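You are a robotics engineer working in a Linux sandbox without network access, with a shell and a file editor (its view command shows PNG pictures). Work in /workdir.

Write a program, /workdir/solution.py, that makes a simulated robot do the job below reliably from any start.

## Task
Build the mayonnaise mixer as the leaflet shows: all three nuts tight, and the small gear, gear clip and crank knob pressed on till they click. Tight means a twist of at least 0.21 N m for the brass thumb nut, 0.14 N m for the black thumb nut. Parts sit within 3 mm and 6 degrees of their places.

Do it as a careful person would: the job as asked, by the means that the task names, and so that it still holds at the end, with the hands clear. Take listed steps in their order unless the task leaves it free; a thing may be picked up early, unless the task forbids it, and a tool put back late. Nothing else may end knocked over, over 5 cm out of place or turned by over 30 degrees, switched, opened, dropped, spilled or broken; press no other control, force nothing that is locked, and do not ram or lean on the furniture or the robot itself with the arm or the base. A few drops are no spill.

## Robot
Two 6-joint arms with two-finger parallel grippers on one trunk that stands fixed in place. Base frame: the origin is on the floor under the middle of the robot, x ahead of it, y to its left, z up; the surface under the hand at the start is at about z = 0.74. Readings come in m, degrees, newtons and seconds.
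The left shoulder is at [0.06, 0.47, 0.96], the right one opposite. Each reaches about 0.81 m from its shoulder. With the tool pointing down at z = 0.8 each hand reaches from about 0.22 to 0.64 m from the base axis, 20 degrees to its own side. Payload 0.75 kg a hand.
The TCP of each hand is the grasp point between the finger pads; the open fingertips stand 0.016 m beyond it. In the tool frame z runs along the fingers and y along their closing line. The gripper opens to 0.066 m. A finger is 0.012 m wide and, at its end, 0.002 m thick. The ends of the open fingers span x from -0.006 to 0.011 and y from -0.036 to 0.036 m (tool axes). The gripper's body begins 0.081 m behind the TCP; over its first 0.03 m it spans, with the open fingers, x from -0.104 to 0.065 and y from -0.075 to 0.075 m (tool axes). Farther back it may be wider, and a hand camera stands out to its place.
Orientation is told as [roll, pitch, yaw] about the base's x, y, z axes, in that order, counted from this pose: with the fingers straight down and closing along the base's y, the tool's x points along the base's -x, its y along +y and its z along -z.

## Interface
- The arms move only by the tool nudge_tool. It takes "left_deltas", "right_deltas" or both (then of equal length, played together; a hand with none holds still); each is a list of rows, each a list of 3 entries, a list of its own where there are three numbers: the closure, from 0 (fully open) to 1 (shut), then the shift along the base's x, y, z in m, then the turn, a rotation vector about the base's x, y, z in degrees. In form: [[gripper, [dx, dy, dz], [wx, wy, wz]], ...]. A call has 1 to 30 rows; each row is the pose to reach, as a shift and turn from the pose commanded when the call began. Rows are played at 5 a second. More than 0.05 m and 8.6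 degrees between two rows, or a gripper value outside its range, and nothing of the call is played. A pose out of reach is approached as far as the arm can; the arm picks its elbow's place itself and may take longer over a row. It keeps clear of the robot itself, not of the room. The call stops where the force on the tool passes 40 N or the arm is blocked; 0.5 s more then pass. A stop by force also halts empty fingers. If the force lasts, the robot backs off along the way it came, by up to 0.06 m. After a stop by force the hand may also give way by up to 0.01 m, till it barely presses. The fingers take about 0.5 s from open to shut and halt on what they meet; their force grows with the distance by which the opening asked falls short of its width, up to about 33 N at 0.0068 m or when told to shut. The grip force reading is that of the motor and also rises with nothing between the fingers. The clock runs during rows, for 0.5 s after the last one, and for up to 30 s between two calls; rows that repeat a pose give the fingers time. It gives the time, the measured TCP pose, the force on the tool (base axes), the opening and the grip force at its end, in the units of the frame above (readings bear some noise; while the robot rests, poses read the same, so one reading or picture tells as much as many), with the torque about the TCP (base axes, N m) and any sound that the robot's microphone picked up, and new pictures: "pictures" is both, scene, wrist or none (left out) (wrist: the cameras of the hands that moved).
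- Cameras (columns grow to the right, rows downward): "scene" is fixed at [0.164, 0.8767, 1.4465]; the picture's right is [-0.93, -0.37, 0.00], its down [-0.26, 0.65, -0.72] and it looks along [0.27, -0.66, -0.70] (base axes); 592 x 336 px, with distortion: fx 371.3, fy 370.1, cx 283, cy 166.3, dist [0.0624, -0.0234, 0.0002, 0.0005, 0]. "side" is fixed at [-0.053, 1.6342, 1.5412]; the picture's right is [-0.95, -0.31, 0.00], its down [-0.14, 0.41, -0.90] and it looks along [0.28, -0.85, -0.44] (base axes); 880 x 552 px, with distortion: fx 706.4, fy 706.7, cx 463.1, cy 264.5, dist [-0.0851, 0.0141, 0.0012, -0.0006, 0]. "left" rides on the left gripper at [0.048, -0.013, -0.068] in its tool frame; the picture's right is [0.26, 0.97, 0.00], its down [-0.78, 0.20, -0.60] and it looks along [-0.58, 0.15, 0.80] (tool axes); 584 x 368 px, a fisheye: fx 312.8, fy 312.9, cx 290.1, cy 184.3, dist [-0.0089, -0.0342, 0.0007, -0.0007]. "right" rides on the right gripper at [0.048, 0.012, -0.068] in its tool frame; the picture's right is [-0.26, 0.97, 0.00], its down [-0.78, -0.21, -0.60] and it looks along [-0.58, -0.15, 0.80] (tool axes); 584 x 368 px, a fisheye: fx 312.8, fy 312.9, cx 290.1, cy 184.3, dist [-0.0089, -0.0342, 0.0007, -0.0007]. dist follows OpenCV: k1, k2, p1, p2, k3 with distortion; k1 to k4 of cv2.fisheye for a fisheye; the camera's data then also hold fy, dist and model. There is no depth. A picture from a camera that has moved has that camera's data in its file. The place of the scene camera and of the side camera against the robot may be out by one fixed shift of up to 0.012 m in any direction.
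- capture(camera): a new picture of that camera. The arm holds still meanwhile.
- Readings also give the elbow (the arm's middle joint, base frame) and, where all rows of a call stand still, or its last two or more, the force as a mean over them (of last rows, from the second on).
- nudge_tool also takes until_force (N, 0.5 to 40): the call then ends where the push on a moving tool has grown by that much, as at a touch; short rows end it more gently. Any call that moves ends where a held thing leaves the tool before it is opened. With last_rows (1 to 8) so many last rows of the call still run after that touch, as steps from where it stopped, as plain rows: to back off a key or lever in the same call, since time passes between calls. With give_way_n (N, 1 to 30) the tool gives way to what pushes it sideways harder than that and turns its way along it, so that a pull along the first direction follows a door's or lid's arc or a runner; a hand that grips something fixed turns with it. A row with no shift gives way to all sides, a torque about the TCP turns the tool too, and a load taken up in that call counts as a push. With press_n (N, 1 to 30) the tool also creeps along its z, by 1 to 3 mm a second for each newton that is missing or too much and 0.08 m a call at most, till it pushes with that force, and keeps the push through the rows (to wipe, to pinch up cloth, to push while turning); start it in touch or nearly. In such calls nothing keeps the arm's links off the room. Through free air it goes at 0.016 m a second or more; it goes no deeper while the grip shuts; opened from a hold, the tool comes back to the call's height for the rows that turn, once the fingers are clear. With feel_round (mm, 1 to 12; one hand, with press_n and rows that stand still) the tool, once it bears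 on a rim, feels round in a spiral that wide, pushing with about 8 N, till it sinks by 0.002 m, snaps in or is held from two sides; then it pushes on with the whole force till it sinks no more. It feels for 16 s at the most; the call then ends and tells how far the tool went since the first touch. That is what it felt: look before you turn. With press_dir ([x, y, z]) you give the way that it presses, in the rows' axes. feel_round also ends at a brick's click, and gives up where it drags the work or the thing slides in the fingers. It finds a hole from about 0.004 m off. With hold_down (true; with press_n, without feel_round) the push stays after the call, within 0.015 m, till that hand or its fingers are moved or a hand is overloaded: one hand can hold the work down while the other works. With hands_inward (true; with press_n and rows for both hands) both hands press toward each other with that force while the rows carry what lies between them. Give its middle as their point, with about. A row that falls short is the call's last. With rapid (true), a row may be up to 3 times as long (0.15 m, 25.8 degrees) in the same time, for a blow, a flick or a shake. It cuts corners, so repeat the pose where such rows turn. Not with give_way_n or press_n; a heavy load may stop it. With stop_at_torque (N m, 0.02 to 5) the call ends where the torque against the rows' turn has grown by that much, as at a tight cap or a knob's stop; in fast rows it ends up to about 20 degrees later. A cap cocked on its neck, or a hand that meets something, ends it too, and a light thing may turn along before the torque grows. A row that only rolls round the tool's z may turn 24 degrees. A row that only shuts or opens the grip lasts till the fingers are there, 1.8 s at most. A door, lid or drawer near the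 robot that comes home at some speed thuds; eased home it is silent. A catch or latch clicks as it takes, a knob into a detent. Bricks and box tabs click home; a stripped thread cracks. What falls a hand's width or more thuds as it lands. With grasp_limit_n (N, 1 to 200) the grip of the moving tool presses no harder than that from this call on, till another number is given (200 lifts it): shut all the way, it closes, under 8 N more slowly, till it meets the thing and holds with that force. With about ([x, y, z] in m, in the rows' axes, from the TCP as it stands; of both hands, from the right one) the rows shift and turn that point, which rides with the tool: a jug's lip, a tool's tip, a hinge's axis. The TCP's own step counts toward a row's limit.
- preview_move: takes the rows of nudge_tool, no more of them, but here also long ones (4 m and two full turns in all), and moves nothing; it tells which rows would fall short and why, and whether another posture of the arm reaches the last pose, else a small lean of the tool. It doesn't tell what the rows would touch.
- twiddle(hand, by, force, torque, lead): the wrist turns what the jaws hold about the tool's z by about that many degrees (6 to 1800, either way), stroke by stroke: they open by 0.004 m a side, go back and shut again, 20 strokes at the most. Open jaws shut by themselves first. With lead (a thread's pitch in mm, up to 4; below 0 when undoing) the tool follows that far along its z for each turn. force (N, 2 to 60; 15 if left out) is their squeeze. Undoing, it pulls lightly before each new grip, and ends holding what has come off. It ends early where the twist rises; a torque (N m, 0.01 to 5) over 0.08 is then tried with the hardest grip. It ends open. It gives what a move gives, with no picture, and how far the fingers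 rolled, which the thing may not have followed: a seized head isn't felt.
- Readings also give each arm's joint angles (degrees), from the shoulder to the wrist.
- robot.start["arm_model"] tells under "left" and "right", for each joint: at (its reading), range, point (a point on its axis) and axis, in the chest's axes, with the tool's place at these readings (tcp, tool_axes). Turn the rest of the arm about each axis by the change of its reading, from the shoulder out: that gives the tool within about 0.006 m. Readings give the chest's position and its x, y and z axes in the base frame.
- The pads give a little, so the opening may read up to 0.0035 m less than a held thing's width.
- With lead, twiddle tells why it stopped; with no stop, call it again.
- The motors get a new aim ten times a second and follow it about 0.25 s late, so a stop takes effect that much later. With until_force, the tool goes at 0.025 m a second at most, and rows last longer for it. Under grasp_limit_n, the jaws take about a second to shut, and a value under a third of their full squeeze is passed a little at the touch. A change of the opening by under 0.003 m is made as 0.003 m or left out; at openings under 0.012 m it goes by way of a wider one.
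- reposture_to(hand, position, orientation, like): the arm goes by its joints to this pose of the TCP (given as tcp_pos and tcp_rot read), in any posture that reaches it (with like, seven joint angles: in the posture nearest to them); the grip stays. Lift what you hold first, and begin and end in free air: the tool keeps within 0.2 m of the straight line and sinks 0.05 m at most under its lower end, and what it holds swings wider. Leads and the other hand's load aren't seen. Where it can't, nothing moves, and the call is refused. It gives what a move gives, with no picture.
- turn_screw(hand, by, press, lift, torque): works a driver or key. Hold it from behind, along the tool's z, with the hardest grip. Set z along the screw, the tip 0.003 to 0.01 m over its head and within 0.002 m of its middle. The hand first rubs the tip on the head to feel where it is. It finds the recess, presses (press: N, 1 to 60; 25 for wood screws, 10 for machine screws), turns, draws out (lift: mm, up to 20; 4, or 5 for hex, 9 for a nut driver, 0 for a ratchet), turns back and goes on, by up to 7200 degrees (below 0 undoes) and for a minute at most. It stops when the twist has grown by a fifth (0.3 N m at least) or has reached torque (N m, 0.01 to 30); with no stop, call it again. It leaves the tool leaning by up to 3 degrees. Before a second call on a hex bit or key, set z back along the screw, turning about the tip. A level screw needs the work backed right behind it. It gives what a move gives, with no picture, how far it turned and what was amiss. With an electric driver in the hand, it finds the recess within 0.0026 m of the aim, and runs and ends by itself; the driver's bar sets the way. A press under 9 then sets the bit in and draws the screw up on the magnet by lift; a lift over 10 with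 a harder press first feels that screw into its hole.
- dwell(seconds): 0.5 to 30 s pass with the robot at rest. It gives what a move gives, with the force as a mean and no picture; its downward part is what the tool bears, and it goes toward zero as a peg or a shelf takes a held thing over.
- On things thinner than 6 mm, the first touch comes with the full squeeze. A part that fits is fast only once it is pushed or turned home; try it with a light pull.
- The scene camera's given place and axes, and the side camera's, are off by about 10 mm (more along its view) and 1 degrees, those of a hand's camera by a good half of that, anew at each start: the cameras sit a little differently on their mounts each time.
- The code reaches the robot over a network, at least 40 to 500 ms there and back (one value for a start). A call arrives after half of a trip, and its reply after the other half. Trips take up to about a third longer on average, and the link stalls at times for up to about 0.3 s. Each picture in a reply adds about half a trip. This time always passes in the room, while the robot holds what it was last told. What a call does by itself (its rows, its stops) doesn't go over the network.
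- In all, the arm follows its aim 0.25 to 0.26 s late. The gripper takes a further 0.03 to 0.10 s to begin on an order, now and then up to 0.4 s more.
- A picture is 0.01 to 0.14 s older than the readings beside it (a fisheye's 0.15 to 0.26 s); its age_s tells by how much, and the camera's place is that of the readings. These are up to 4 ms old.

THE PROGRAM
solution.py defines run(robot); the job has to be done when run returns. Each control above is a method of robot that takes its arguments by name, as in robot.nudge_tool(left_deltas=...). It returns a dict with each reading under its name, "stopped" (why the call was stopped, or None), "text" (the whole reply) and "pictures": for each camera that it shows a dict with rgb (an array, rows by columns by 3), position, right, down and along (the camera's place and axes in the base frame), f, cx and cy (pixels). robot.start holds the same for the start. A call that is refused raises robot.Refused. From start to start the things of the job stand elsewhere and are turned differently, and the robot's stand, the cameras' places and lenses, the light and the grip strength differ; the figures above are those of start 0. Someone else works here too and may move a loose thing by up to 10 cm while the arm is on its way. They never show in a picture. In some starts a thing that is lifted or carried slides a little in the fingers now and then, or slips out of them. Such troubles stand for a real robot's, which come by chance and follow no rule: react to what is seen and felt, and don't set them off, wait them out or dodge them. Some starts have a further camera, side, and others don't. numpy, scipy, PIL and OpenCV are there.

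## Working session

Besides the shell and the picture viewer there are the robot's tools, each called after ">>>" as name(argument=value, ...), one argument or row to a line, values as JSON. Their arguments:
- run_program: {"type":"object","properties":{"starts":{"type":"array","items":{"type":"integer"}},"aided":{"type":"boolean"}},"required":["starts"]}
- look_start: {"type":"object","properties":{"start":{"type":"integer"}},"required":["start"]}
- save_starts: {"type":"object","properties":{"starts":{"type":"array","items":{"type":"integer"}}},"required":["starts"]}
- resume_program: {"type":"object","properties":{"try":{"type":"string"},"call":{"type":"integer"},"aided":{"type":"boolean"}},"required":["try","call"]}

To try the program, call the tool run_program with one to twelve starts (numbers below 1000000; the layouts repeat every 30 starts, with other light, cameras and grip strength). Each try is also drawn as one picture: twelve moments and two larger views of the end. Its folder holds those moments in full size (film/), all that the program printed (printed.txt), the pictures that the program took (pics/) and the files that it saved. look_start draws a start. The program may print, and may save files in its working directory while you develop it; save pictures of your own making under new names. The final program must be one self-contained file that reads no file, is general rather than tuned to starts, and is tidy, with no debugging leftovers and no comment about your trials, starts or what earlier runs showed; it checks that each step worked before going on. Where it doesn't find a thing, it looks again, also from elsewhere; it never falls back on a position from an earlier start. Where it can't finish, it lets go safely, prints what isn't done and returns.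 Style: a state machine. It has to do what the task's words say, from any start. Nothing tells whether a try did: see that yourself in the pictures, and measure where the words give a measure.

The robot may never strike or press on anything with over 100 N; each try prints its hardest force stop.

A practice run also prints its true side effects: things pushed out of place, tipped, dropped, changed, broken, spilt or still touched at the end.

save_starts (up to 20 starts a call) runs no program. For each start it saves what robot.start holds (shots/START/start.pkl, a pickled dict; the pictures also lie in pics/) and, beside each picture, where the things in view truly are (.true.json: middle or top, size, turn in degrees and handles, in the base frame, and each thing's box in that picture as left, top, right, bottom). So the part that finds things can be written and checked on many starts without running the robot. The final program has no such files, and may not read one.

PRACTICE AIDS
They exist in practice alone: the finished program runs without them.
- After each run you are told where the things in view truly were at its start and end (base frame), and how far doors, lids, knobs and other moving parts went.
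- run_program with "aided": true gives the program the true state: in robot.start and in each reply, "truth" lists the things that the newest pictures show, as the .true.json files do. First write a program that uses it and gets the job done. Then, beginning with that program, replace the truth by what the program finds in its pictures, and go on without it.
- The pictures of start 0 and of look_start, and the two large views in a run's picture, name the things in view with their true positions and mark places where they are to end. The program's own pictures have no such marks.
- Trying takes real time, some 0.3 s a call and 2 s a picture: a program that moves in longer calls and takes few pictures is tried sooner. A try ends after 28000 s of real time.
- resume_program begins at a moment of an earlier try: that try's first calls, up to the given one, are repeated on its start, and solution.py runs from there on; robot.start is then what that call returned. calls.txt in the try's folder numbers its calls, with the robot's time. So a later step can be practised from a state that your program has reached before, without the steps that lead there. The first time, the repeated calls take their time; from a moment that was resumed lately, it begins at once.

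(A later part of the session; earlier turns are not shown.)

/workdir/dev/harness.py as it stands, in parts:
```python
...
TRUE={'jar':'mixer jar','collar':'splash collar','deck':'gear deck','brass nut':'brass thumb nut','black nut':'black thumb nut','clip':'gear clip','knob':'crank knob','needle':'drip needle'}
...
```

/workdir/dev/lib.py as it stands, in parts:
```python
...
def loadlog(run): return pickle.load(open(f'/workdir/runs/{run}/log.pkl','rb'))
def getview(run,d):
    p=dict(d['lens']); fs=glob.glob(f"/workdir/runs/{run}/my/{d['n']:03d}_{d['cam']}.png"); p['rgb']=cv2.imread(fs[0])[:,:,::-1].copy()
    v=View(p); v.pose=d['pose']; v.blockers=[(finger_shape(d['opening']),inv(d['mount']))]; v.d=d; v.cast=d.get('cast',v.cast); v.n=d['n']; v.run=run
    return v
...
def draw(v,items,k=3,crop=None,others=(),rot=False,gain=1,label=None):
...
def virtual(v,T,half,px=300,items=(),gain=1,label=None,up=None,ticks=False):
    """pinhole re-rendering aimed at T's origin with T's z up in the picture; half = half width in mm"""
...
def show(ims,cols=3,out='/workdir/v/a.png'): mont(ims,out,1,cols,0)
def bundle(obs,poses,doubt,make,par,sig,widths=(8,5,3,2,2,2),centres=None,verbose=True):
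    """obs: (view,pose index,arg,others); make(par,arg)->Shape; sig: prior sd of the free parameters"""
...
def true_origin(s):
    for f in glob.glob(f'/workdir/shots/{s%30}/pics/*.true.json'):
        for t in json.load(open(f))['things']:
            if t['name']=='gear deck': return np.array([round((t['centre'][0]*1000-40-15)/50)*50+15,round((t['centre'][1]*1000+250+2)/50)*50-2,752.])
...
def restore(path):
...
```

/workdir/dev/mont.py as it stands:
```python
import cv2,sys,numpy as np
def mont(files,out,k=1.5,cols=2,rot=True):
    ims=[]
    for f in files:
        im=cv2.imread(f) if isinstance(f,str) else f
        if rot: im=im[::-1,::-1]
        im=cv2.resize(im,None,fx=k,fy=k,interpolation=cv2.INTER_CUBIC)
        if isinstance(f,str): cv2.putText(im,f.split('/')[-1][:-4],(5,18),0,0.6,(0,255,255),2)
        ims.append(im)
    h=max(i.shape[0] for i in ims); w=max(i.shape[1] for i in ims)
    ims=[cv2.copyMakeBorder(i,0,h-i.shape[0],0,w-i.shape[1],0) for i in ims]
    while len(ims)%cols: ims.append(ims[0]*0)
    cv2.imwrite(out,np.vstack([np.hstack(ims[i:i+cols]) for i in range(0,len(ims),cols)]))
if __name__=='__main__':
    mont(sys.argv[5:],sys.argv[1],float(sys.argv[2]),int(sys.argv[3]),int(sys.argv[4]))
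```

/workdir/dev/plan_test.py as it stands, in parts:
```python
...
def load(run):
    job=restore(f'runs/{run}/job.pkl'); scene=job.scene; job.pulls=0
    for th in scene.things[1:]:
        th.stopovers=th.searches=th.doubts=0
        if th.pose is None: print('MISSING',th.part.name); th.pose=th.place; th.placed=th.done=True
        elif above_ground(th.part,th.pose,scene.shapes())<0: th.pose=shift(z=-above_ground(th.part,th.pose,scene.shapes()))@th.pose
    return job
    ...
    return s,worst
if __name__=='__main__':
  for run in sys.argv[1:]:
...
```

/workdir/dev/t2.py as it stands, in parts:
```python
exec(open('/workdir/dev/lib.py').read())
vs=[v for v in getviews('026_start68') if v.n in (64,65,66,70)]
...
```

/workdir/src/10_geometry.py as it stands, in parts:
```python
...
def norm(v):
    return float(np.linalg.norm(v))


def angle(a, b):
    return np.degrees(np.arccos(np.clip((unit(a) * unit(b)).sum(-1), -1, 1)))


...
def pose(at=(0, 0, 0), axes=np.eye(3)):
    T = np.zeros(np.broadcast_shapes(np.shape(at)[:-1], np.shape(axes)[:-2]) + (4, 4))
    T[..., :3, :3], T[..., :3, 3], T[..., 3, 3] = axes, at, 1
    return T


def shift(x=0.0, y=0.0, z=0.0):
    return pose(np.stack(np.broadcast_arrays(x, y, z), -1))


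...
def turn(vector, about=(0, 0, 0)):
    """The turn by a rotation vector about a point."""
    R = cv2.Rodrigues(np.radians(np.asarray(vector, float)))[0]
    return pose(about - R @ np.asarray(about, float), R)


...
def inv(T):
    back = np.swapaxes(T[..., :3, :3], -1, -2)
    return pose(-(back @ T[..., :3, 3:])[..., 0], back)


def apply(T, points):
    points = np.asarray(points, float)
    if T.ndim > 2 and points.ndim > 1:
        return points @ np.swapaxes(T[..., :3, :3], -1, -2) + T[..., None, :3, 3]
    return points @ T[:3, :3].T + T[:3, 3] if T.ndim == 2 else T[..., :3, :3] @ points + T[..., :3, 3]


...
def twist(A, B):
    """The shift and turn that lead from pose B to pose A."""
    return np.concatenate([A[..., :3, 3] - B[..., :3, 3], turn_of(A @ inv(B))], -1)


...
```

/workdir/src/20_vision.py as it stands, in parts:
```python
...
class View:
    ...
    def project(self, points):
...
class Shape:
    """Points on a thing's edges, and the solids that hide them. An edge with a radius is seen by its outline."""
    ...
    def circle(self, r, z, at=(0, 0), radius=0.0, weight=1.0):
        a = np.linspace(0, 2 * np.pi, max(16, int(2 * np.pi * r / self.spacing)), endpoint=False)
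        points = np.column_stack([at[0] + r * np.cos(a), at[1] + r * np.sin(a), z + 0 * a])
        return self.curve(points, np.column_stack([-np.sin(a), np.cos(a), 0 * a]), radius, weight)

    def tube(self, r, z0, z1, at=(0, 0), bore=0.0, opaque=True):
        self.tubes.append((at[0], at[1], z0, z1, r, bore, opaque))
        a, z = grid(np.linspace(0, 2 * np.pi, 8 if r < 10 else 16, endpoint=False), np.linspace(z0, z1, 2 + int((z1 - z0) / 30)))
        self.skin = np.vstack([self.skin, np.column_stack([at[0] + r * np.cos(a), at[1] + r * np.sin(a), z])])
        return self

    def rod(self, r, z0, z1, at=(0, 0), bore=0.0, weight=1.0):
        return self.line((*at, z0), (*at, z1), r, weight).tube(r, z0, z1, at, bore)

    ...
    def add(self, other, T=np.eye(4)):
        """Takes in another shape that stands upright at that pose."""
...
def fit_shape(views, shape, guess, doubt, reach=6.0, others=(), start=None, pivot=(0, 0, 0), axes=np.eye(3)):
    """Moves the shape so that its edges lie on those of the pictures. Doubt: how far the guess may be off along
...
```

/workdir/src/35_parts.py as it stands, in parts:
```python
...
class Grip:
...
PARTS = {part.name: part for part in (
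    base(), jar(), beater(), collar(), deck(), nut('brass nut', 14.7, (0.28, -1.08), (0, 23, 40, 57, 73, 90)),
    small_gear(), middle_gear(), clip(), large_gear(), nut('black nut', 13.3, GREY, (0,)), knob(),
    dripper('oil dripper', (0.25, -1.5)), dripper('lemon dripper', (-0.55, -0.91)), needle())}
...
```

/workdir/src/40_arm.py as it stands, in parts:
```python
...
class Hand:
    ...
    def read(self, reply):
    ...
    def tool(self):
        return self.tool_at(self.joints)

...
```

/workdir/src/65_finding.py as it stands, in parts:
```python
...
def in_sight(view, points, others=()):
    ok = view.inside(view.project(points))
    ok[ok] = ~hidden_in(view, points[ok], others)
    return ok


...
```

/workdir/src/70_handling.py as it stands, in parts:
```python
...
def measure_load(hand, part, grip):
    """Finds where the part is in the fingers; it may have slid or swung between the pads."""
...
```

```bash
cd /workdir && export OMP_NUM_THREADS=1 OPENBLAS_NUM_THREADS=1; cat > dev/held_data.py <<'E'
"""collect the in-hand pictures with truth -> held.pkl"""
exec(open('/workdir/dev/lib.py').read())
import re
out=[]
for run in sorted(os.path.basename(p) for p in glob.glob('/workdir/runs/02[1-9]_start*')+glob.glob('/workdir/runs/0[3-9]*_start*')):
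    if not os.path.exists(f'/workdir/runs/{run}/log.pkl') or run[:3] in('022','023'): continue
    L=loadlog(run); O=true_origin(int(run.split('start')[1])); calls={c['n']:c for c in L['calls']}
    ns={int(l[1:].split()[0]):l for l in open(f'/workdir/runs/{run}/log.txt') if ' in hand ' in l}
    trays=[int(l[1:].split()[0]) for l in open(f'/workdir/runs/{run}/log.txt') if ' pull ' in l]
    cks=sorted(int(os.path.basename(p)[:-4]) for p in glob.glob(f'/workdir/runs/{run}/ck/*.pkl'))
    seen=set()
    for d in L['views']:
        if d['n'] in ns and d['load'] and d['n'] not in seen and d['n'] in calls:
            seen.add(d['n']); name,held=d['load']; tool=d['pose']@inv(d['mount'])
            ts=[t for t in calls[d['n']]['rep'].get('truth',[]) if t['name']==TRUE.get(name,name)]
            if not ts: continue
            t=min(ts,key=lambda t:norm(np.array(t['centre'])*1000-O-tool[:3,3]))
            k=max(c for c in cks if c<d['n'])
            try: job=restore(f'/workdir/runs/{run}/ck/{k}.pkl')[0]
            except Exception as e: continue
            out.append(dict(run=run,d=d,name=name,held=held,tool=tool,centre=np.array(t['centre'])*1000-O,tilt=t['tilt'],grip=dict(vars(job.grip)),pulled=any(p<d['n'] for p in trays),line=ns[d['n']],first=d['tag'][0]=='take_part'))
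pickle.dump(out,open('/workdir/held.pkl','wb')); print(len(out))
E
python3 dev/held_data.py; cat > dev/held_test.py <<'E'
exec(open('/workdir/dev/lib.py').read())
VERBOSE=False
D=pickle.load(open('/workdir/held.pkl','rb'))
class H: pass
def replay(r,held=None):
    v=getview(r['run'],r['d']); h=H(); h.view=lambda:v; part=PARTS[r['name']]; h.load=part.shape,r['held'] if held is None else held; h.mount=r['d']['mount']; h.tool=r['tool']; h.opening=r['d']['opening']; h.closure=1
    try: measure_load(h,part,Grip(**r['grip']))
    except (Trouble,AttributeError): pass
    return h.load[1]
def err(r,held):
    part=PARTS[r['name']]; T=r['tool']@held; c=(part.shape.skin.min(0)+part.shape.skin.max(0))/2
    return inv(r['tool'])[:3,:3]@(apply(T,c)-r['centre']), angle(T[:3,2],Z)-r['tilt']
if __name__=='__main__':
    names=sys.argv[1:] or [n for n in PARTS]
    for name in names:
        rows=[]; last=None
        for r in D:
            if r['name']!=name or (r['pulled'] and 'TILT' not in os.environ): continue
            prior=r['held'] if r['first'] or last is None or last[0]!=r['run'] else last[1]
            got=replay(r,prior); last=r['run'],got
            (p0,t0),(p1,t1)=err(r,prior),err(r,got); rows.append(np.r_[p0,t0,p1,t1,r['first']])
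            if norm(p1)>4.5 or abs(t1)>5: print('  ',r['run'],r['d']['n'],r['first'],'lean',r['grip']['lean'],r['grip']['touch'],'prior',p0.round(1),round(t0,1),'fit',p1.round(1),round(t1,1),'true tilt',r['tilt'])
        if rows:
            R=np.array(rows); F=R[R[:,8]==1]; print(name,len(R),'first prior rms',np.sqrt((F[:,:4]**2).mean(0)).round(1),'first fit',np.sqrt((F[:,4:8]**2).mean(0)).round(1),'all fit mean',R[:,4:8].mean(0).round(1),'sd',R[:,4:8].std(0).round(1))
E
python3 dev/held_test.py
```

```text
1017
   026_start72 52 True lean -36 [53.2  0.  62. ] prior [ 3.8 -1.   2.8] -4.6 fit [ 3.8 -1.   2.8] -4.6 true tilt 5
   026_start72 54 False lean -36 [53.2  0.  62. ] prior [ 3.8 -0.   3. ] -5.9 fit [ 3.8 -0.   3. ] -5.9 true tilt 6
jar 66 first prior rms [2.  1.2 2.6 1.8] first fit [1.3 1.2 0.9 0.9] all fit mean [-0.7  0.7 -0.3 -0.2] sd [1.  0.9 0.9 1. ]
   026_start68 133 True lean -20 [ 0.  0. 70.] prior [ -2.9   1.3 -13.5] -3.3 fit [-1.3  0.4 -7.5] -0.2 true tilt 9
   026_start68 165 True lean -20 [ 0.  0. 70.] prior [ -3.1   1.  -18.8] -1.8 fit [ -3.1   1.  -18.8] -1.8 true tilt 13
beater 68 first prior rms [1.3 0.9 5.3 1.2] first fit [1.  0.8 3.6 0.8] all fit mean [-0.4  0.1 -0.9  0.2] sd [0.8 0.7 2.5 0.9]
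   021_start52 98 True lean -36 [51.1  0.  10. ] prior [0.1 7.4 0.1] -0.2 fit [0.  7.8 0. ] -0.4 true tilt 9
collar 72 first prior rms [1.6 1.7 1.6 0.8] first fit [0.9 1.7 0.8 0.4] all fit mean [-0.1  0.5 -0.1  0. ] sd [0.8 1.2 0.7 0.4]
   026_start68 308 False lean -28 [-16.5 -38.    5. ] prior [ 1.3 -1.2 -5.8] -11.9 fit [ 0.7  0.7 -3.3] -6.0 true tilt 12
   026_start68 322 False lean -28 [-16.5 -38.    5. ] prior [-2.2  0.8 -7.1] -13.7 fit [9.7 0.4 3.7] 0.4 true tilt 14
deck 69 first prior rms [0.9 0.8 0.9 0.4] first fit [0.7 0.8 0.8 0.4] all fit mean [ 0.4 -0.   0.2 -0.1] sd [1.4 0.7 1.  1. ]
   021_start52 242 True lean -10 [ 0.   0.  10.5] prior [-1.4  5.5 -4.5] -0.5 fit [-1.6  5.7 -4.5] -0.8 true tilt 54
   021_start57 178 False lean 28 [ 0.   0.  10.5] prior [-0.8 -1.2  1.8] -1.0 fit [-1.6 -1.2  0.7] 10.2 true tilt 2
   021_start57 325 True lean -20 [ 0.   0.  10.5] prior [-1.2 10.9  2. ] 0.3 fit [-2.  11.3  2.6] -0.1 true tilt 56
   024_start58 163 False lean 0 [ 0.   0.  10.5] prior [ 0.1  0.  -0.2] -0.8 fit [ 0.9 -0.  -1.6] 5.1 true tilt 1
   024_start59 154 False lean 28 [ 0.   0.  10.5] prior [ 0.4  0.3 -1.1] 0.6 fit [ 1.5  0.  -1. ] 7.6 true tilt 1
   024_start67 349 True lean -20 [ 0.   0.  10.5] prior [-1.3 -4.8  3.2] 0.2 fit [-2.  -5.   3.4] -0.3 true tilt 24
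   024_start87 137 True lean 28 [ 0.   0.  10.5] prior [-2.2 -0.3  1.4] 1.0 fit [-1.6 -0.1  1.8] 6.3 true tilt 1
brass nut 123 first prior rms [1.1 1.9 1.7 1.1] first fit [1.1 2.  1.3 1.7] all fit mean [-0.   0.1  0.1  0.7] sd [1.  1.5 1.1 1.7]
   024_start87 319 True lean -10 [ 0.   0.  17.5] prior [-0.4 -0.7  0.3] 1.4 fit [-0.6 -0.6  1.9] 5.2 true tilt 0
   026_start66 359 True lean -10 [ 0.   0.  17.5] prior [ 0.4 -0.3  0.5] 1.3 fit [-0.8 -0.4  1.9] 6.1 true tilt 0
   026_start69 290 False lean -10 [ 0.   0.  17.5] prior [-0.7 -1.   1.7] -1.6 fit [-0.2 -0.8  1.9] 7.4 true tilt 2
small gear 60 first prior rms [2.  0.8 1.1 1.1] first fit [1.3 0.9 1.3 2.8] all fit mean [ 0.1 -0.2  0.6  1. ] sd [1.1 0.8 1.1 2.6]
   021_start49 400 True lean -20 [0.  0.  7.5] prior [ 5.7 -3.  -0.7] 0.5 fit [ 4.1 -2.8 -1.6] 0.3 true tilt 0
   021_start52 337 True lean -20 [0.  0.  7.5] prior [ 0.5 -3.3 -4.3] 0.1 fit [-0.5 -3.1 -4.2] 0.4 true tilt 0
   021_start57 437 True lean -10 [0.  0.  7.5] prior [ 5.4 -0.4 -2.7] 0.3 fit [ 3.7  0.2 -2.7] 0.3 true tilt 0
   024_start62 360 True lean -28 [0.  0.  7.5] prior [ 4.4  3.6 -2.3] -0.9 fit [ 4.1  4.  -2.1] -0.2 true tilt 1
   024_start63 364 True lean -28 [0.  0.  7.5] prior [ 5.8 -2.  -1. ] 0.9 fit [ 4.9 -1.9 -1.1] 0.7 true tilt 0
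   024_start67 499 True lean -44 [0.  0.  7.5] prior [ 4.5  3.4 -1.1] 0.7 fit [ 3.1  3.6 -1.6] -0.3 true tilt 1
middle gear 58 first prior rms [2.5 1.5 1.5 0.6] first fit [1.8 1.5 1.6 0.5] all fit mean [ 0.6 -0.1 -0.9  0.1] sd [1.3 1.2 1.  0.5]
clip 58 first prior rms [0.9 1.  1.2 1. ] first fit [1.  1.1 1.  0.7] all fit mean [-0.3  0.2  0.3  0.2] sd [1.  1.  0.9 0.6]
large gear 55 first prior rms [1.2 1.4 0.8 0.7] first fit [0.8 1.4 0.9 0.6] all fit mean [-0.1  0.1  0.1  0.3] sd [0.8 1.2 0.9 0.5]
   024_start67 606 True lean -52 [ 0.   0.  10.5] prior [ 2.1 -1.3 -2. ] 0.5 fit [ 3.1 -1.4 -2.2] 5.5 true tilt 0
   024_start67 608 False lean -52 [ 0.   0.  10.5] prior [ 1.9 -2.2 -0.5] -4.8 fit [-0.8 -2.4  4.1] -4.5 true tilt 5
black nut 65 first prior rms [1.1 1.  1.1 1.2] first fit [1.  1.  1.1 1.4] all fit mean [-0.1 -0.1  0.2  0.2] sd [0.9 1.1 1.1 1.3]
   021_start49 841 True lean 84 [ 0.  0. 21.] prior [-1.6  5.7  0.2] 1.7 fit [-1.6  5.9 -0.1] -0.9 true tilt 85
   021_start49 844 False lean 84 [ 0.  0. 21.] prior [10.7 10.7 -0.9] -0.2 fit [10.7 10.6 -1. ] -0.2 true tilt 85
   021_start49 859 True lean -52 [ 0.  0. 42.] prior [ -9.9 -10.8  -3.2] 1.0 fit [ -8.7 -10.5  -6.2] 0.9 true tilt 84
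   021_start49 861 False lean -52 [ 0.  0. 42.] prior [ 4.7 12.6 -5.1] -0.5 fit [ 5.1 12.4 -5.5] 1.3 true tilt 1
   021_start57 610 True lean -20 [ 0.  0. 42.] prior [ 5.1 -5.9  2.2] -0.4 fit [ 4.3 -5.7  1.2] 0.7 true tilt 1
   024_start60 762 True lean -60 [ 0.  0. 42.] prior [-1.5 -1.7 -0.1] -1.2 fit [-1.9 -1.6  0.8] 6.6 true tilt 85
   024_start61 724 True lean -44 [ 0.  0. 42.] prior [ 3.9 -0.1 -3.4] 0.2 fit [ 2.8  0.1 -5.8] 2.4 true tilt 1
   024_start61 726 False lean -44 [ 0.  0. 42.] prior [-10.   10.3   7.7] -3.3 fit [-10.1  10.2   8.3] -2.9 true tilt 4
   024_start62 643 False lean 52 [ 0.  0. 42.] prior [  5.  -13.3   9.3] 0.0 fit [  4.9 -13.4   9.9] 0.2 true tilt 0
   024_start63 595 False lean 76 [ 0.  0. 42.] prior [-1.  -1.5  3.6] 0.1 fit [-1.8 -1.7  5.2] 2.1 true tilt 0
   024_start67 663 False lean -76 [ 0.  0. 21.] prior [-0.2 -1.5  0.7] 0.1 fit [-2.2 -0.5  3.8] -5.7 true tilt 85
knob 60 first prior rms [2.5 2.8 1.8 1.1] first fit [2.1 2.8 1.8 1.7] all fit mean [-0.2  0.1  0.6  0.5] sd [2.7 3.7 2.5 1.8]
   024_start54 596 True lean 68 [ 0.  0. 42.] prior [2.8 5.9 1.7] -0.4 fit [3.2 5.5 0.5] -0.1 true tilt 90
   024_start61 755 True lean -36 [ 0.  0. 42.] prior [ -5.  -32.6   4.5] 0.7 fit [ -5.5 -32.2   4.8] 1.1 true tilt 0
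   024_start61 757 False lean -36 [ 0.  0. 42.] prior [ 4.4  4.2 -3. ] -0.8 fit [ 4.3  4.2 -2.7] -0.0 true tilt 1
   024_start62 668 True lean -36 [ 0.  0. 42.] prior [-0.4 23.8  1.8] 0.6 fit [-0.8 24.4  1.3] 0.3 true tilt 0
   024_start62 670 False lean -36 [ 0.  0. 42.] prior [ 0.4  8.5 -0.8] 0.2 fit [ 0.4  8.4 -0.8] 0.5 true tilt 0
   024_start63 620 True lean 60 [ 0.  0. 42.] prior [-0.3 -6.   1.4] 0.2 fit [ 0.3 -5.5 -0.6] 0.1 true tilt 90
   024_start87 542 True lean 28 [ 0.  0. 42.] prior [ 3.4 -3.3  2.8] 0.9 fit [ 4.6 -3.5  2.4] 2.7 true tilt 0
oil dripper 46 first prior rms [1.7 8.7 1.8 0.7] first fit [1.9 8.7 1.5 0.8] all fit mean [-0.2  0.3  0.4  0.3] sd [1.7 6.3 1.2 0.7]
   024_start61 779 True lean -44 [ 0.  0. 42.] prior [ 9.3 24.3 -6.9] 0.5 fit [ 8.6 24.5 -7.5] 1.0 true tilt 0
   024_start61 781 False lean -44 [ 0.  0. 42.] prior [ 1.6  4.1 -1.3] -0.2 fit [ 1.7  4.2 -1.2] 1.0 true tilt 1
   024_start62 686 True lean -44 [ 0.  0. 42.] prior [ 2.7 11.6 -1.1] 0.6 fit [ 2.6 12.2 -1.8] 0.8 true tilt 0
   024_start62 688 False lean -44 [ 0.  0. 42.] prior [ 2.1 10.3 -2.4] -0.5 fit [ 2.3 10.3 -2.3] 0.3 true tilt 1
   024_start63 639 True lean 36 [ 0.  0. 42.] prior [ 3.2 -2.7  4. ] 0.4 fit [ 2.7 -1.7  3.3] 3.5 true tilt 0
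   024_start67 724 False lean 36 [ 0.  0. 42.] prior [-0.5  3.3 -0.2] 0.1 fit [-0.3  4.6  0.1] 3.0 true tilt 0
   024_start85 666 True lean 28 [ 0.  0. 42.] prior [-2.5  1.7 -1.8] 2.0 fit [-3.3  1.9 -2.5] -0.6 true tilt 1
lemon dripper 56 first prior rms [2.4 5.5 2.3 0.7] first fit [2.3 5.6 2.1 1.1] all fit mean [-0.3  1.4  0.4  0.3] sd [1.7 3.9 1.6 0.9]
   024_start51 655 True lean -76 [ 0.  0. 53.] prior [0.8 1.8 3.6] -2.3 fit [-6.4  2.7 16.4] -21.1 true tilt 83
   024_start51 657 False lean -76 [ 0.  0. 53.] prior [-10.9  -1.6  14.1] -20.0 fit [-10.1  -2.   12.2] -12.9 true tilt 103
   024_start54 678 True lean 60 [ 0.  0. 53.] prior [-2.8  3.3  2.2] -0.9 fit [-3.9  3.5  1.6] -0.1 true tilt 84
   024_start54 702 True lean -44 [ 0.  0. 53.] prior [-0.5  2.3  1.8] -1.2 fit [-2.6  1.7  5.4] -2.0 true tilt 80
   024_start59 741 True lean -76 [ 0.  0. 53.] prior [-1.4 -1.3 -3.4] 2.2 fit [-4.6  0.4  2.9] -4.2 true tilt 83
   024_start59 763 True lean -84 [ 0.  0. 37.] prior [ 1.5 -2.  -0.6] -0.1 fit [-0.8 -0.9 12.2] -24.3 true tilt 85
   024_start59 766 False lean -84 [ 0.  0. 37.] prior [-0.1  2.1 13.1] -23.7 fit [ 0.   2.  12.9] -21.4 true tilt 107
   024_start60 873 False lean -84 [ 0.  0. 26.] prior [ 2.1 -1.7  1.1] -3.2 fit [ 1.6 -1.4  1.6] -21.8 true tilt 86
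   024_start61 806 True lean 84 [ 0.  0. 26.] prior [20.3 25.9  0.5] -0.0 fit [20.  26.1  2.5] -0.6 true tilt 83
   024_start61 808 False lean 84 [ 0.  0. 26.] prior [ 5.6 33.9  1.2] -1.2 fit [ 5.7 33.8  1.1] -1.3 true tilt 84
   024_start61 821 True lean -60 [ 0.  0. 53.] prior [ -6.5 -33.3   0.3] -1.2 fit [ -7.6 -31.7   3.2] -1.5 true tilt 84
   024_start61 823 False lean -60 [ 0.  0. 53.] prior [ 2.1  1.1 -2.5] -0.7 fit [ 4.   0.6 -5.8] -0.3 true tilt 1
   024_start61 851 True lean 84 [ 0.  0. 26.] prior [-10.7 -19.    4.9] 0.5 fit [-11.3 -19.    1. ] -0.6 true tilt 83
   024_start61 853 False lean 84 [ 0.  0. 26.] prior [ 11.9 -26.   -0.4] -0.4 fit [ 11.9 -25.9  -0.2] -0.3 true tilt 83
   024_start61 870 True lean -44 [ 0.  0. 53.] prior [-10.9  24.6  -6.8] -1.4 fit [-10.6  26.2  -6.3] -1.3 true tilt 84
   024_start61 872 False lean -44 [ 0.  0. 53.] prior [ 0.6  6.7 -0.7] -1.2 fit [ 0.9  5.2 -1.4] -0.7 true tilt 2
   024_start62 716 True lean 84 [ 0.  0. 53.] prior [-11.8  13.1  -5. ] -1.6 fit [-12.1  14.1  -5.1] -2.2 true tilt 84
   024_start62 719 False lean 84 [ 0.  0. 53.] prior [-0.8 -3.7 -4.8] -2.0 fit [-0.5 -5.2 -5.7] 0.9 true tilt 2
   024_start62 742 True lean -52 [ 0.  0. 53.] prior [17.2 -2.7 10.8] -0.8 fit [18.6 -3.   8.7] -0.5 true tilt 80
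   024_start62 744 False lean -52 [ 0.  0. 53.] prior [ 2.1 10.  -3.1] 0.2 fit [ 2.  10.1 -3. ] 0.2 true tilt 0
   024_start63 662 True lean -52 [ 0.  0. 53.] prior [ 4.2 -4.3  3.3] -0.9 fit [ 5.5 -4.8  1.8] 0.1 true tilt 83
   024_start63 687 False lean 100 [ 0.  0. 53.] prior [0.9 5.9 1.5] -2.0 fit [0.3 5.8 2.2] -1.1 true tilt 85
   024_start63 701 True lean -52 [ 0.  0. 53.] prior [-2.1 -4.9  0.2] -0.1 fit [-0.2 -5.9 -2. ] 0.5 true tilt 83
   024_start85 685 True lean 84 [ 0.  0. 53.] prior [-3.5 -1.3  0.7] -0.8 fit [-4.5  0.3  0.3] -1.9 true tilt 83
   024_start87 586 False lean -140 [ 0.  0. 53.] prior [-2.2  0.1 -0.3] 5.3 fit [-2.3  0.1 -0.3] 5.7 true tilt 115
   026_start66 664 True lean -52 [ 0.  0. 53.] prior [ 3.8 -0.6 -4. ] 10.9 fit [-7.9 -0.3  9.4] -14.9 true tilt 73
   026_start68 996 True lean -68 [ 0.  0. 53.] prior [ 1.  -2.1 -1.8] -1.6 fit [ 3.5 -1.9 -4.7] -0.8 true tilt 99
   026_start70 732 True lean -52 [ 0.  0. 53.] prior [-2.3 -0.9 -1. ] -1.0 fit [-7.3  0.5  6.5] 0.3 true tilt 83
   026_start74 747 True lean -76 [ 0.  0. 53.] prior [ 0.   0.9 -1.8] 3.0 fit [-7.7  2.4 12.3] -26.3 true tilt 83
   026_start74 749 False lean -76 [ 0.  0. 53.] prior [-7.7  1.5 12.4] -26.9 fit [-4.4  1.3  5.6] -5.0 true tilt 27
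needle 112 first prior rms [4.7 7.4 2.5 1.9] first fit [5.3 7.4 4.3 6.1] all fit mean [-0.3  0.4  0.6 -1.8] sd [4.2 6.8 3.6 5.2]
```

```bash
cd /workdir && export OMP_NUM_THREADS=1 OPENBLAS_NUM_THREADS=1; cat > dev/t2.py <<'E'
__name__='x'
exec(open('/workdir/dev/held_test.py').read())
ims=[]
for run,n in (('024_start51',655),('024_start59',763),('024_start60',873),('026_start66',664),('026_start74',747),('026_start70',732)):
    r=next(r for r in D if r['run']==run and r['d']['n']==n); got=replay(r); v=getview(run,r['d']); s=PARTS['needle'].shape
    c=v.project(apply(r['tool']@r['held'],(0,0,35)))
    ims+=[draw(v,[],k=3,crop=(c,130,130),gain=1.4,label=f'{run} {n}'),draw(v,[(s,r['tool']@r['held']),(s,r['tool']@got)],k=3,crop=(c,130,130),gain=1.4)]
show(ims,4)
E
python3 dev/t2.py
```

```text
(no output)
```

View /workdir/v/a.png

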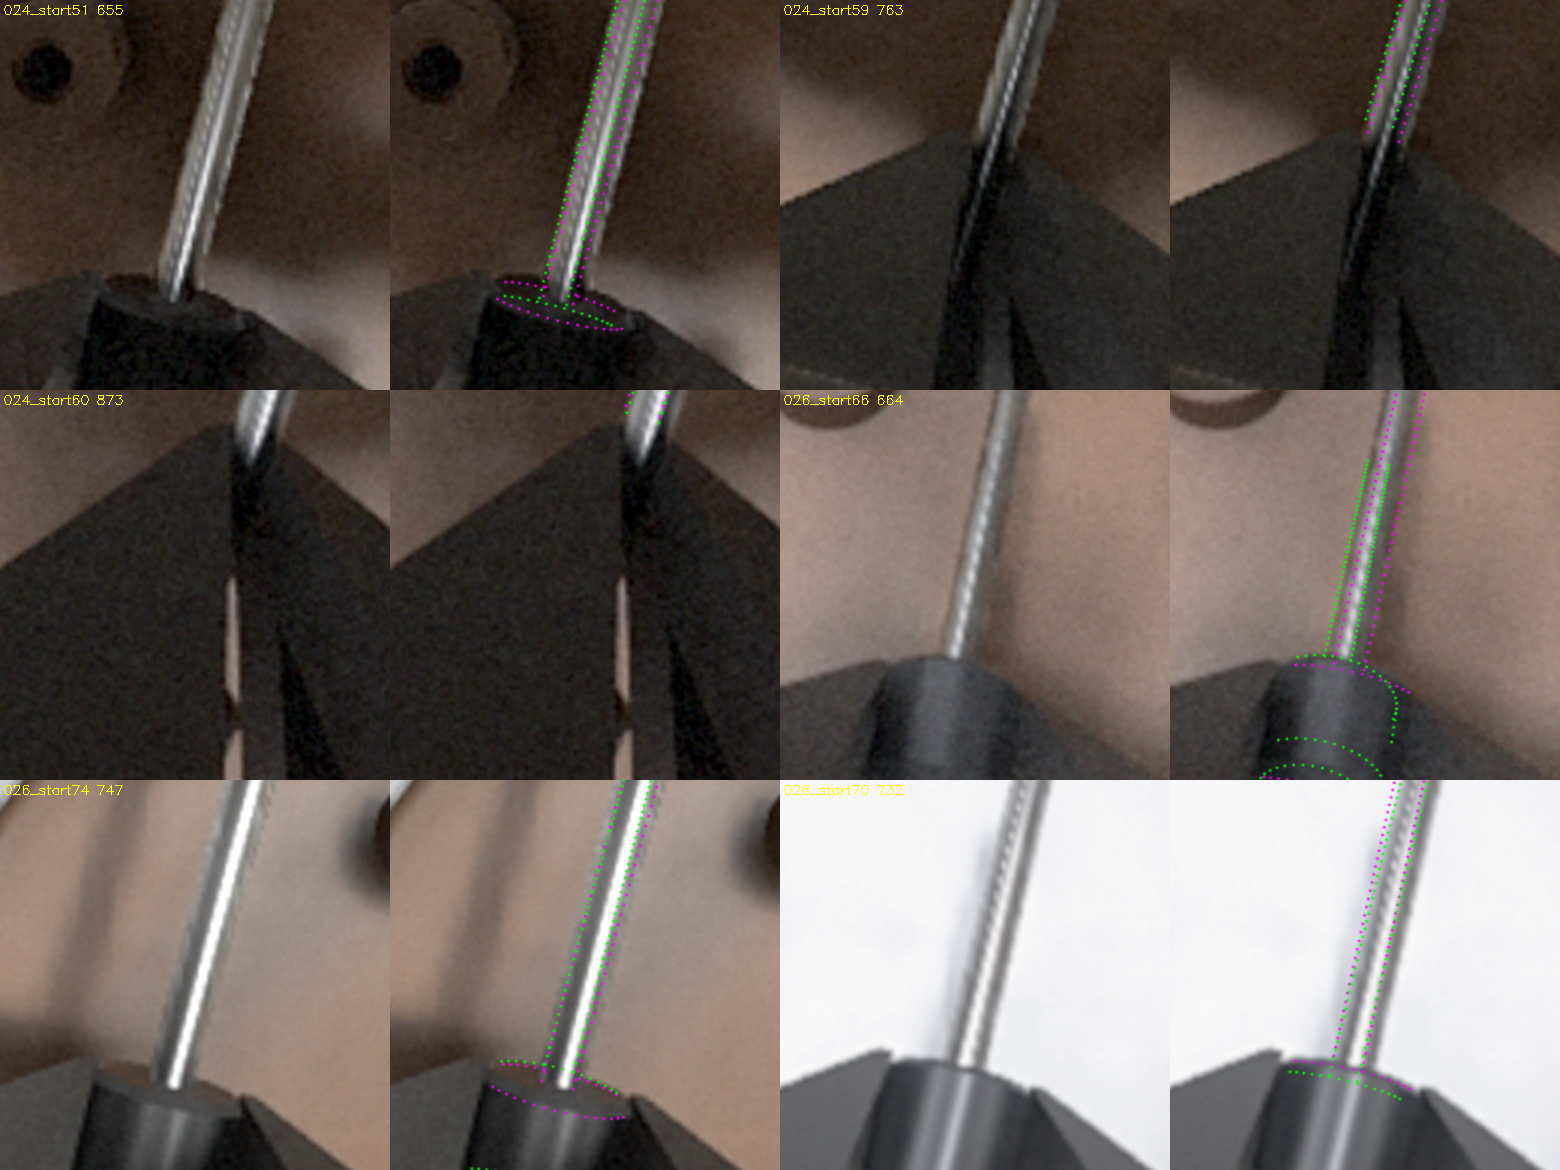

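```bash
cd /workdir && export OMP_NUM_THREADS=1 OPENBLAS_NUM_THREADS=1; cat > dev/t2.py <<'E'
__name__='x'
exec(open('/workdir/dev/held_test.py').read())
ims=[]
R=[r for r in D if r['name']=='needle' and r['first']]
import collections; print(collections.Counter((r['grip']['lean'],r['grip']['touch'][2]) for r in R))
sel=[('024_start51',655),('024_start59',763),('026_start66',664),('026_start74',747),('026_start70',732),('026_start81',648),('026_start81',737),('026_start74',778)]
for run,n in sel:
    r=next(r for r in D if r['run']==run and r['d']['n']==n); got=replay(r); v=getview(run,r['d']); s=PARTS['needle'].shape
    ims+=[draw(v,[(s,r['tool']@r['held'])],k=2,crop=((335,183),190,366),gain=1.4,label=f"{run} {n} {r['grip']['lean']}")]
show(ims,4)
E
python3 dev/t2.py
```

```text
Counter({(-52, np.float64(53.0)): 13, (-44, np.float64(53.0)): 6, (68, np.float64(53.0)): 5, (-76, np.float64(53.0)): 4, (84, np.float64(53.0)): 4, (60, np.float64(53.0)): 3, (-36, np.float64(53.0)): 3, (84, np.float64(26.0)): 3, (-60, np.float64(53.0)): 3, (76, np.float64(53.0)): 2, (36, np.float64(53.0)): 2, (52, np.float64(53.0)): 2, (-84, np.float64(37.0)): 1, (-84, np.float64(26.0)): 1, (100, np.float64(53.0)): 1, (-28, np.float64(53.0)): 1, (-140, np.float64(53.0)): 1, (-68, np.float64(53.0)): 1, (92, np.float64(53.0)): 1, (-20, np.float64(53.0)): 1, (-10, np.float64(53.0)): 1, (-84, np.float64(15.0)): 1})
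```

View /workdir/v/a.png

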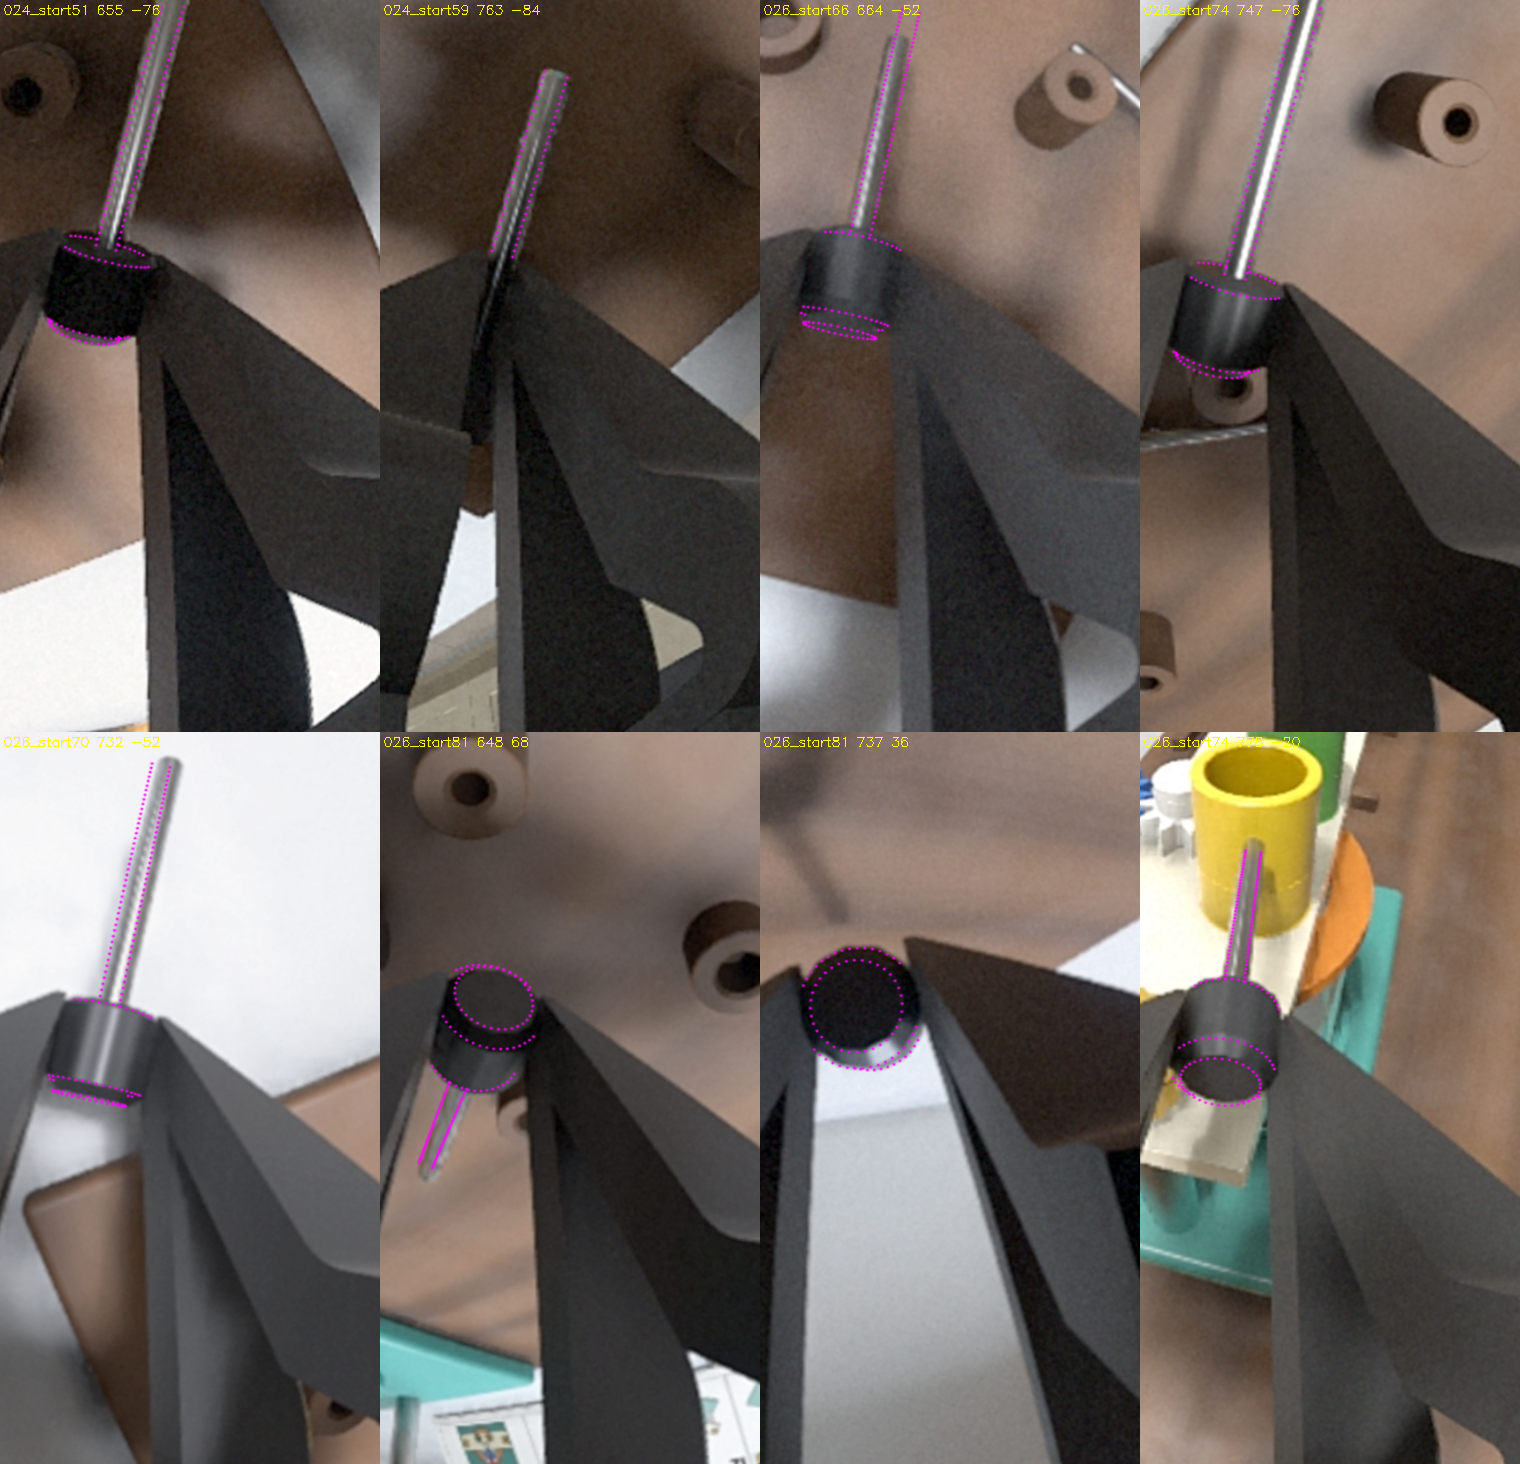

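```bash
cd /workdir && export OMP_NUM_THREADS=1 OPENBLAS_NUM_THREADS=1; cat > dev/t2.py <<'E'
__name__='x'
exec(open('/workdir/dev/held_test.py').read())
R=[r for r in D if r['name']=='needle' and r['first'] and r['grip']['touch'][2]>50 and abs(err(r,r['held'])[1])<2.5]
def make(p,arg):
    s=Shape(1).rod(p['r'],p['z0']+0.3,p['h0'],weight=0.7).rod(p['R'],p['h0'],p['h1']).circle(p['R'],p['h0']).circle(p['R'],p['h1'],weight=0.7).circle(p['rt'],p['z0'],weight=2)
    return s.circle(p['R2'],60.1,weight=0.7).tube(p['R2'],57,60.1)
obs=[];poses=[]
for r in R:
    v=getview(r['run'],r['d']); obs.append((v,len(poses),None,())); poses.append(r['tool']@r['held']@shift(z=0))
for r0 in (1.6,1.9):
    par=dict(r=r0,z0=0.,h0=46.7,h1=58.2,R=7.8,R2=5.8,rt=r0)
    bundle(obs,poses,[1.5,1.5,1.0,1,1,.1],make,par,dict(r=.3,z0=1,h0=1,h1=1,R=.3,R2=.5,rt=.5),widths=(8,5,3,2,2,2,2))
ims=[]
for r in R:
    v=getview(r['run'],r['d']); T=r['tool']@r['held']
    if in_sight(v,T[None,:3,3]).all() and len(ims)<15 and r['grip']['lean']<0: ims.append(virtual(v,T,6,300,label=r['grip']['lean'],gain=1.3,ticks=True))
show(ims,5)
E
python3 dev/t2.py
```

```text
r=1.11(0.00) z0=-1.07(0.16) h0=46.45(0.04) h1=58.11(0.02) R=7.74(0.02) R2=5.91(0.02) rt=1.34(0.02)
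scores [0.38 0.43 0.55 0.69]
r=1.26(0.01) z0=-1.06(0.15) h0=46.54(0.04) h1=58.12(0.02) R=7.77(0.02) R2=5.94(0.02) rt=1.20(0.02)
scores [0.37 0.45 0.58 0.66]
```

View /workdir/v/a.png

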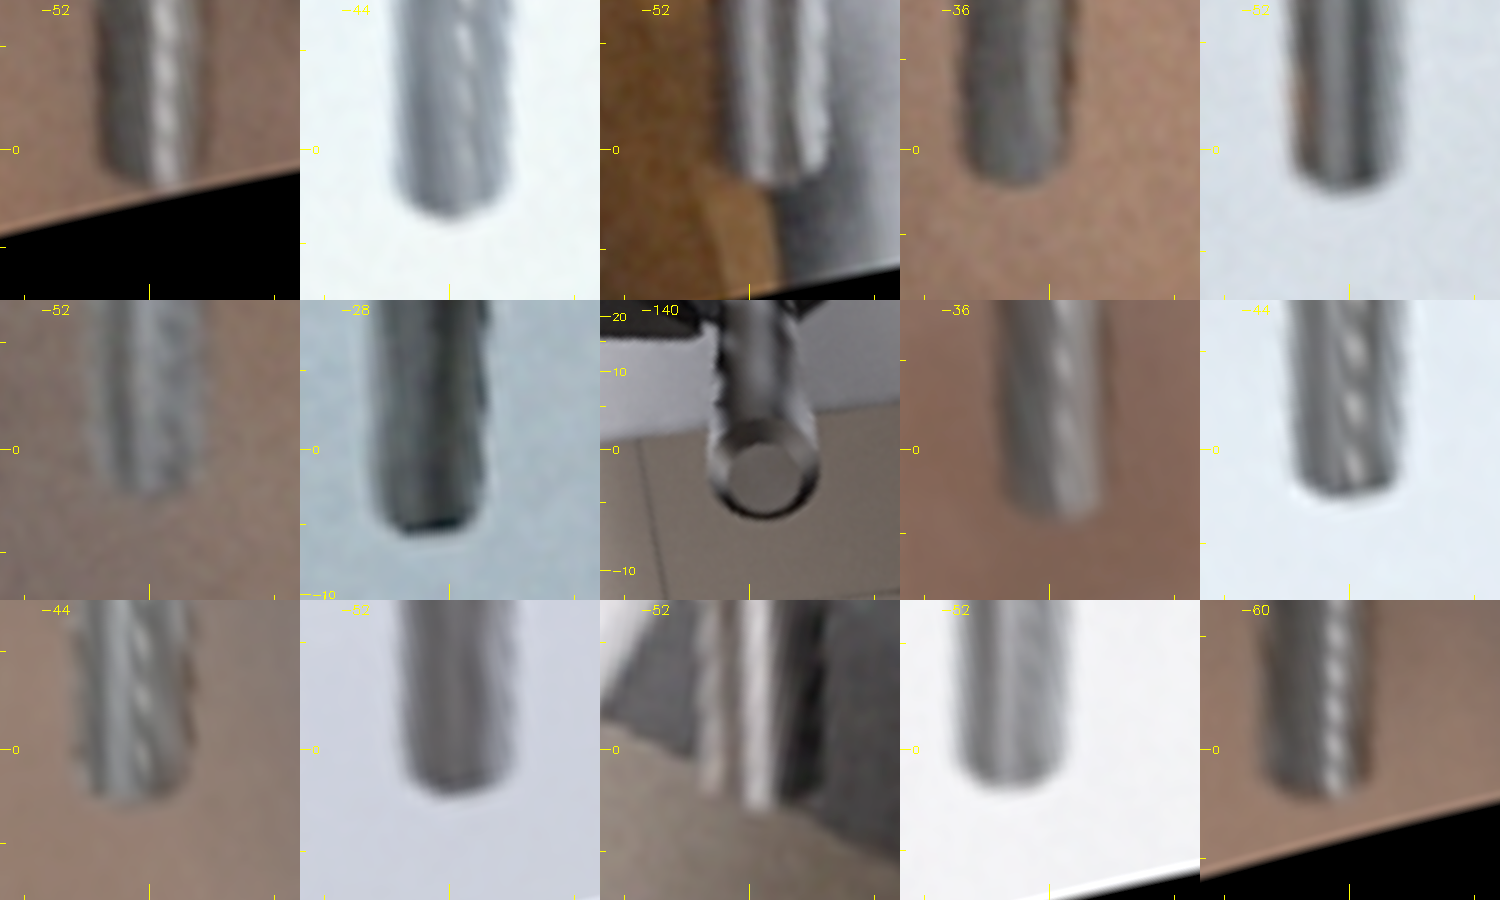

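```bash
cd /workdir && export OMP_NUM_THREADS=1 OPENBLAS_NUM_THREADS=1; grep -h "gripped [0-9.]* 3.2" runs/02*/log.txt | cut -c1-100; cat > dev/t2.py <<'E'
__name__='x'
exec(open('/workdir/dev/held_test.py').read())
R=[r for r in D if r['name']=='needle']
VS={}
def gv(r):
    k=(r['run'],r['d']['n'])
    if k not in VS: VS[k]=getview(r['run'],r['d'])
    return copy(VS[k])
def shape(r,w,tw):
    s=Shape(1).rod(r,1,46.5,weight=w).rod(7.8,46.5,58.1).circle(7.8,46.5).circle(7.8,58.1,weight=0.7).circle(5.9,60.1,weight=0.7).tube(5.9,57,60.1)
    return s.circle(1.5,-0.2,weight=tw).circle(r,0.7,weight=tw).tube(1.5,-0.2,1) if tw else s
def measure(r,held,s,pen,sd=4,reach=10):
    view=gv(r); view.pose=r['d']['mount']; grip=Grip(**r['grip']); down,touch=-r['tool'][2,:3]*(1,0,1),apply(held,grip.touch)
    def fit(slide,swung):
        guess=pose(slide*down)@turn(swung*Y,touch)@held
        f=fit_shape([view],s,guess,[1.5,0.4,1.5,1.5,sd,2],reach,pivot=grip.touch,axes=held[:3,:3].T)
        f.score-=pen(slide,swung,twist(f.pose@pose(grip.touch),held@pose(grip.touch)))
        return f
    best=max((fit(a,b) for a in (0,3.5,7) for b in (0,-7,7,-15,15)),key=lambda f:f.score)
    return best.pose if best.score>0.3 else held,best.score
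old=lambda a,b,t:0.04*bool(a or b)
new=lambda a,b,t:0.008*norm(t[:3])+0.005*norm(t[3:])
for label,s,pen,sd in (('old',PARTS['needle'].shape,old,4),('r2.2',shape(2.2,.7,0),old,4),('tip',shape(2.2,.4,3),old,4),('tip pen',shape(2.2,.4,3),new,4),('tip pen sd2',shape(2.2,.4,3),new,2),('tip5 pen sd2 w.2',shape(2.2,.25,4),new,2)):
    E=[];last=None
    for r in R:
        prior=r['held'] if r['first'] or last is None or last[0]!=r['run'] else last[1]
        got,sc=measure(r,prior,s,pen,sd); last=r['run'],got
        e,t=err(r,got); E.append((t,sc,r['first'],*e,r['run'][:3]=='026' and not r['pulled'] and '68' not in r['run']))
    E=np.array(E); ok=E[:,6]==1
    print(label,'tilt rms',np.sqrt((E[:,0]**2).mean()).round(2),'score',np.percentile(E[:,1],(5,50)),'pos',E[ok,3:6].mean(0),E[ok,3:6].std(0),[(R[k]['run'][-2:],R[k]['d']['n'],int(E[k,0])) for k in np.flatnonzero(abs(E[:,0])>4.5)],flush=True)
E
python3 dev/t2.py
```

```text
[762 1752s cpu143] gripped 3.4 3.2 [-0.83  1.43 -0.27 -0.22  0.2   0.3 ] 27.8
[870 2003s cpu133] gripped 3.2 3.2 [ 0.57  0.47  0.62 -0.24 -0.58 -0.26] 23.8
[805 1695s cpu144] gripped 3.2 3.2 [-0.24 -0.21 -0.12  0.08  0.37  0.06] 31.4
[850 1794s cpu158] gripped 3.2 3.2 [ 0.48  2.67 -2.96 -0.11  0.12 -0.12] 31.8
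[563 1536s cpu163] gripped 3.2 3.2 [ 0.02 -0.13  0.11  0.08  0.14 -0.25] 33.0
[706 1868s cpu207] gripped 0.0 3.2 [-0.1   2.23 -1.75  0.09  0.11  0.05] 25.3
old tilt rms 5.31 score [0.48 0.62] pos [-0.62  0.25  0.54] [2.14 0.94 2.84] [('51', 655, -21), ('51', 657, -12), ('59', 763, -24), ('59', 766, -21), ('60', 873, -21), ('87', 584, -4), ('87', 586, 5), ('66', 664, -14), ('74', 747, -26), ('74', 749, -4)]
r2.2 tilt rms 3.41 score [0.47 0.67] pos [-0.52  0.39  0.47] [1.41 0.75 2.24] [('59', 741, 5), ('60', 871, -11), ('60', 873, -12), ('63', 687, -20), ('87', 584, -6), ('87', 586, 6), ('70', 756, -4), ('71', 679, -17)]
tip tilt rms 3.42 score [0.41 0.62] pos [-0.13  0.28 -0.21] [0.8  0.67 1.1 ] [('59', 741, 4), ('59', 763, -25), ('59', 766, -17), ('60', 871, -9), ('60', 873, -9)]
tip pen tilt rms 1.88 score [0.4 0.6] pos [-0.2   0.31 -0.07] [0.81 0.68 1.18] [('59', 741, 4), ('60', 871, -9), ('60', 873, -10)]
tip pen sd2 tilt rms 1.8 score [0.4  0.61] pos [-0.33  0.35  0.2 ] [0.91 0.69 1.81] [('59', 741, 4), ('60', 871, -7), ('60', 873, -10)]
tip5 pen sd2 w.2 tilt rms 1.75 score [0.4 0.6] pos [-0.18  0.32 -0.15] [0.8  0.67 1.11] [('59', 741, 4), ('60', 871, -8), ('60', 873, -9)]
```

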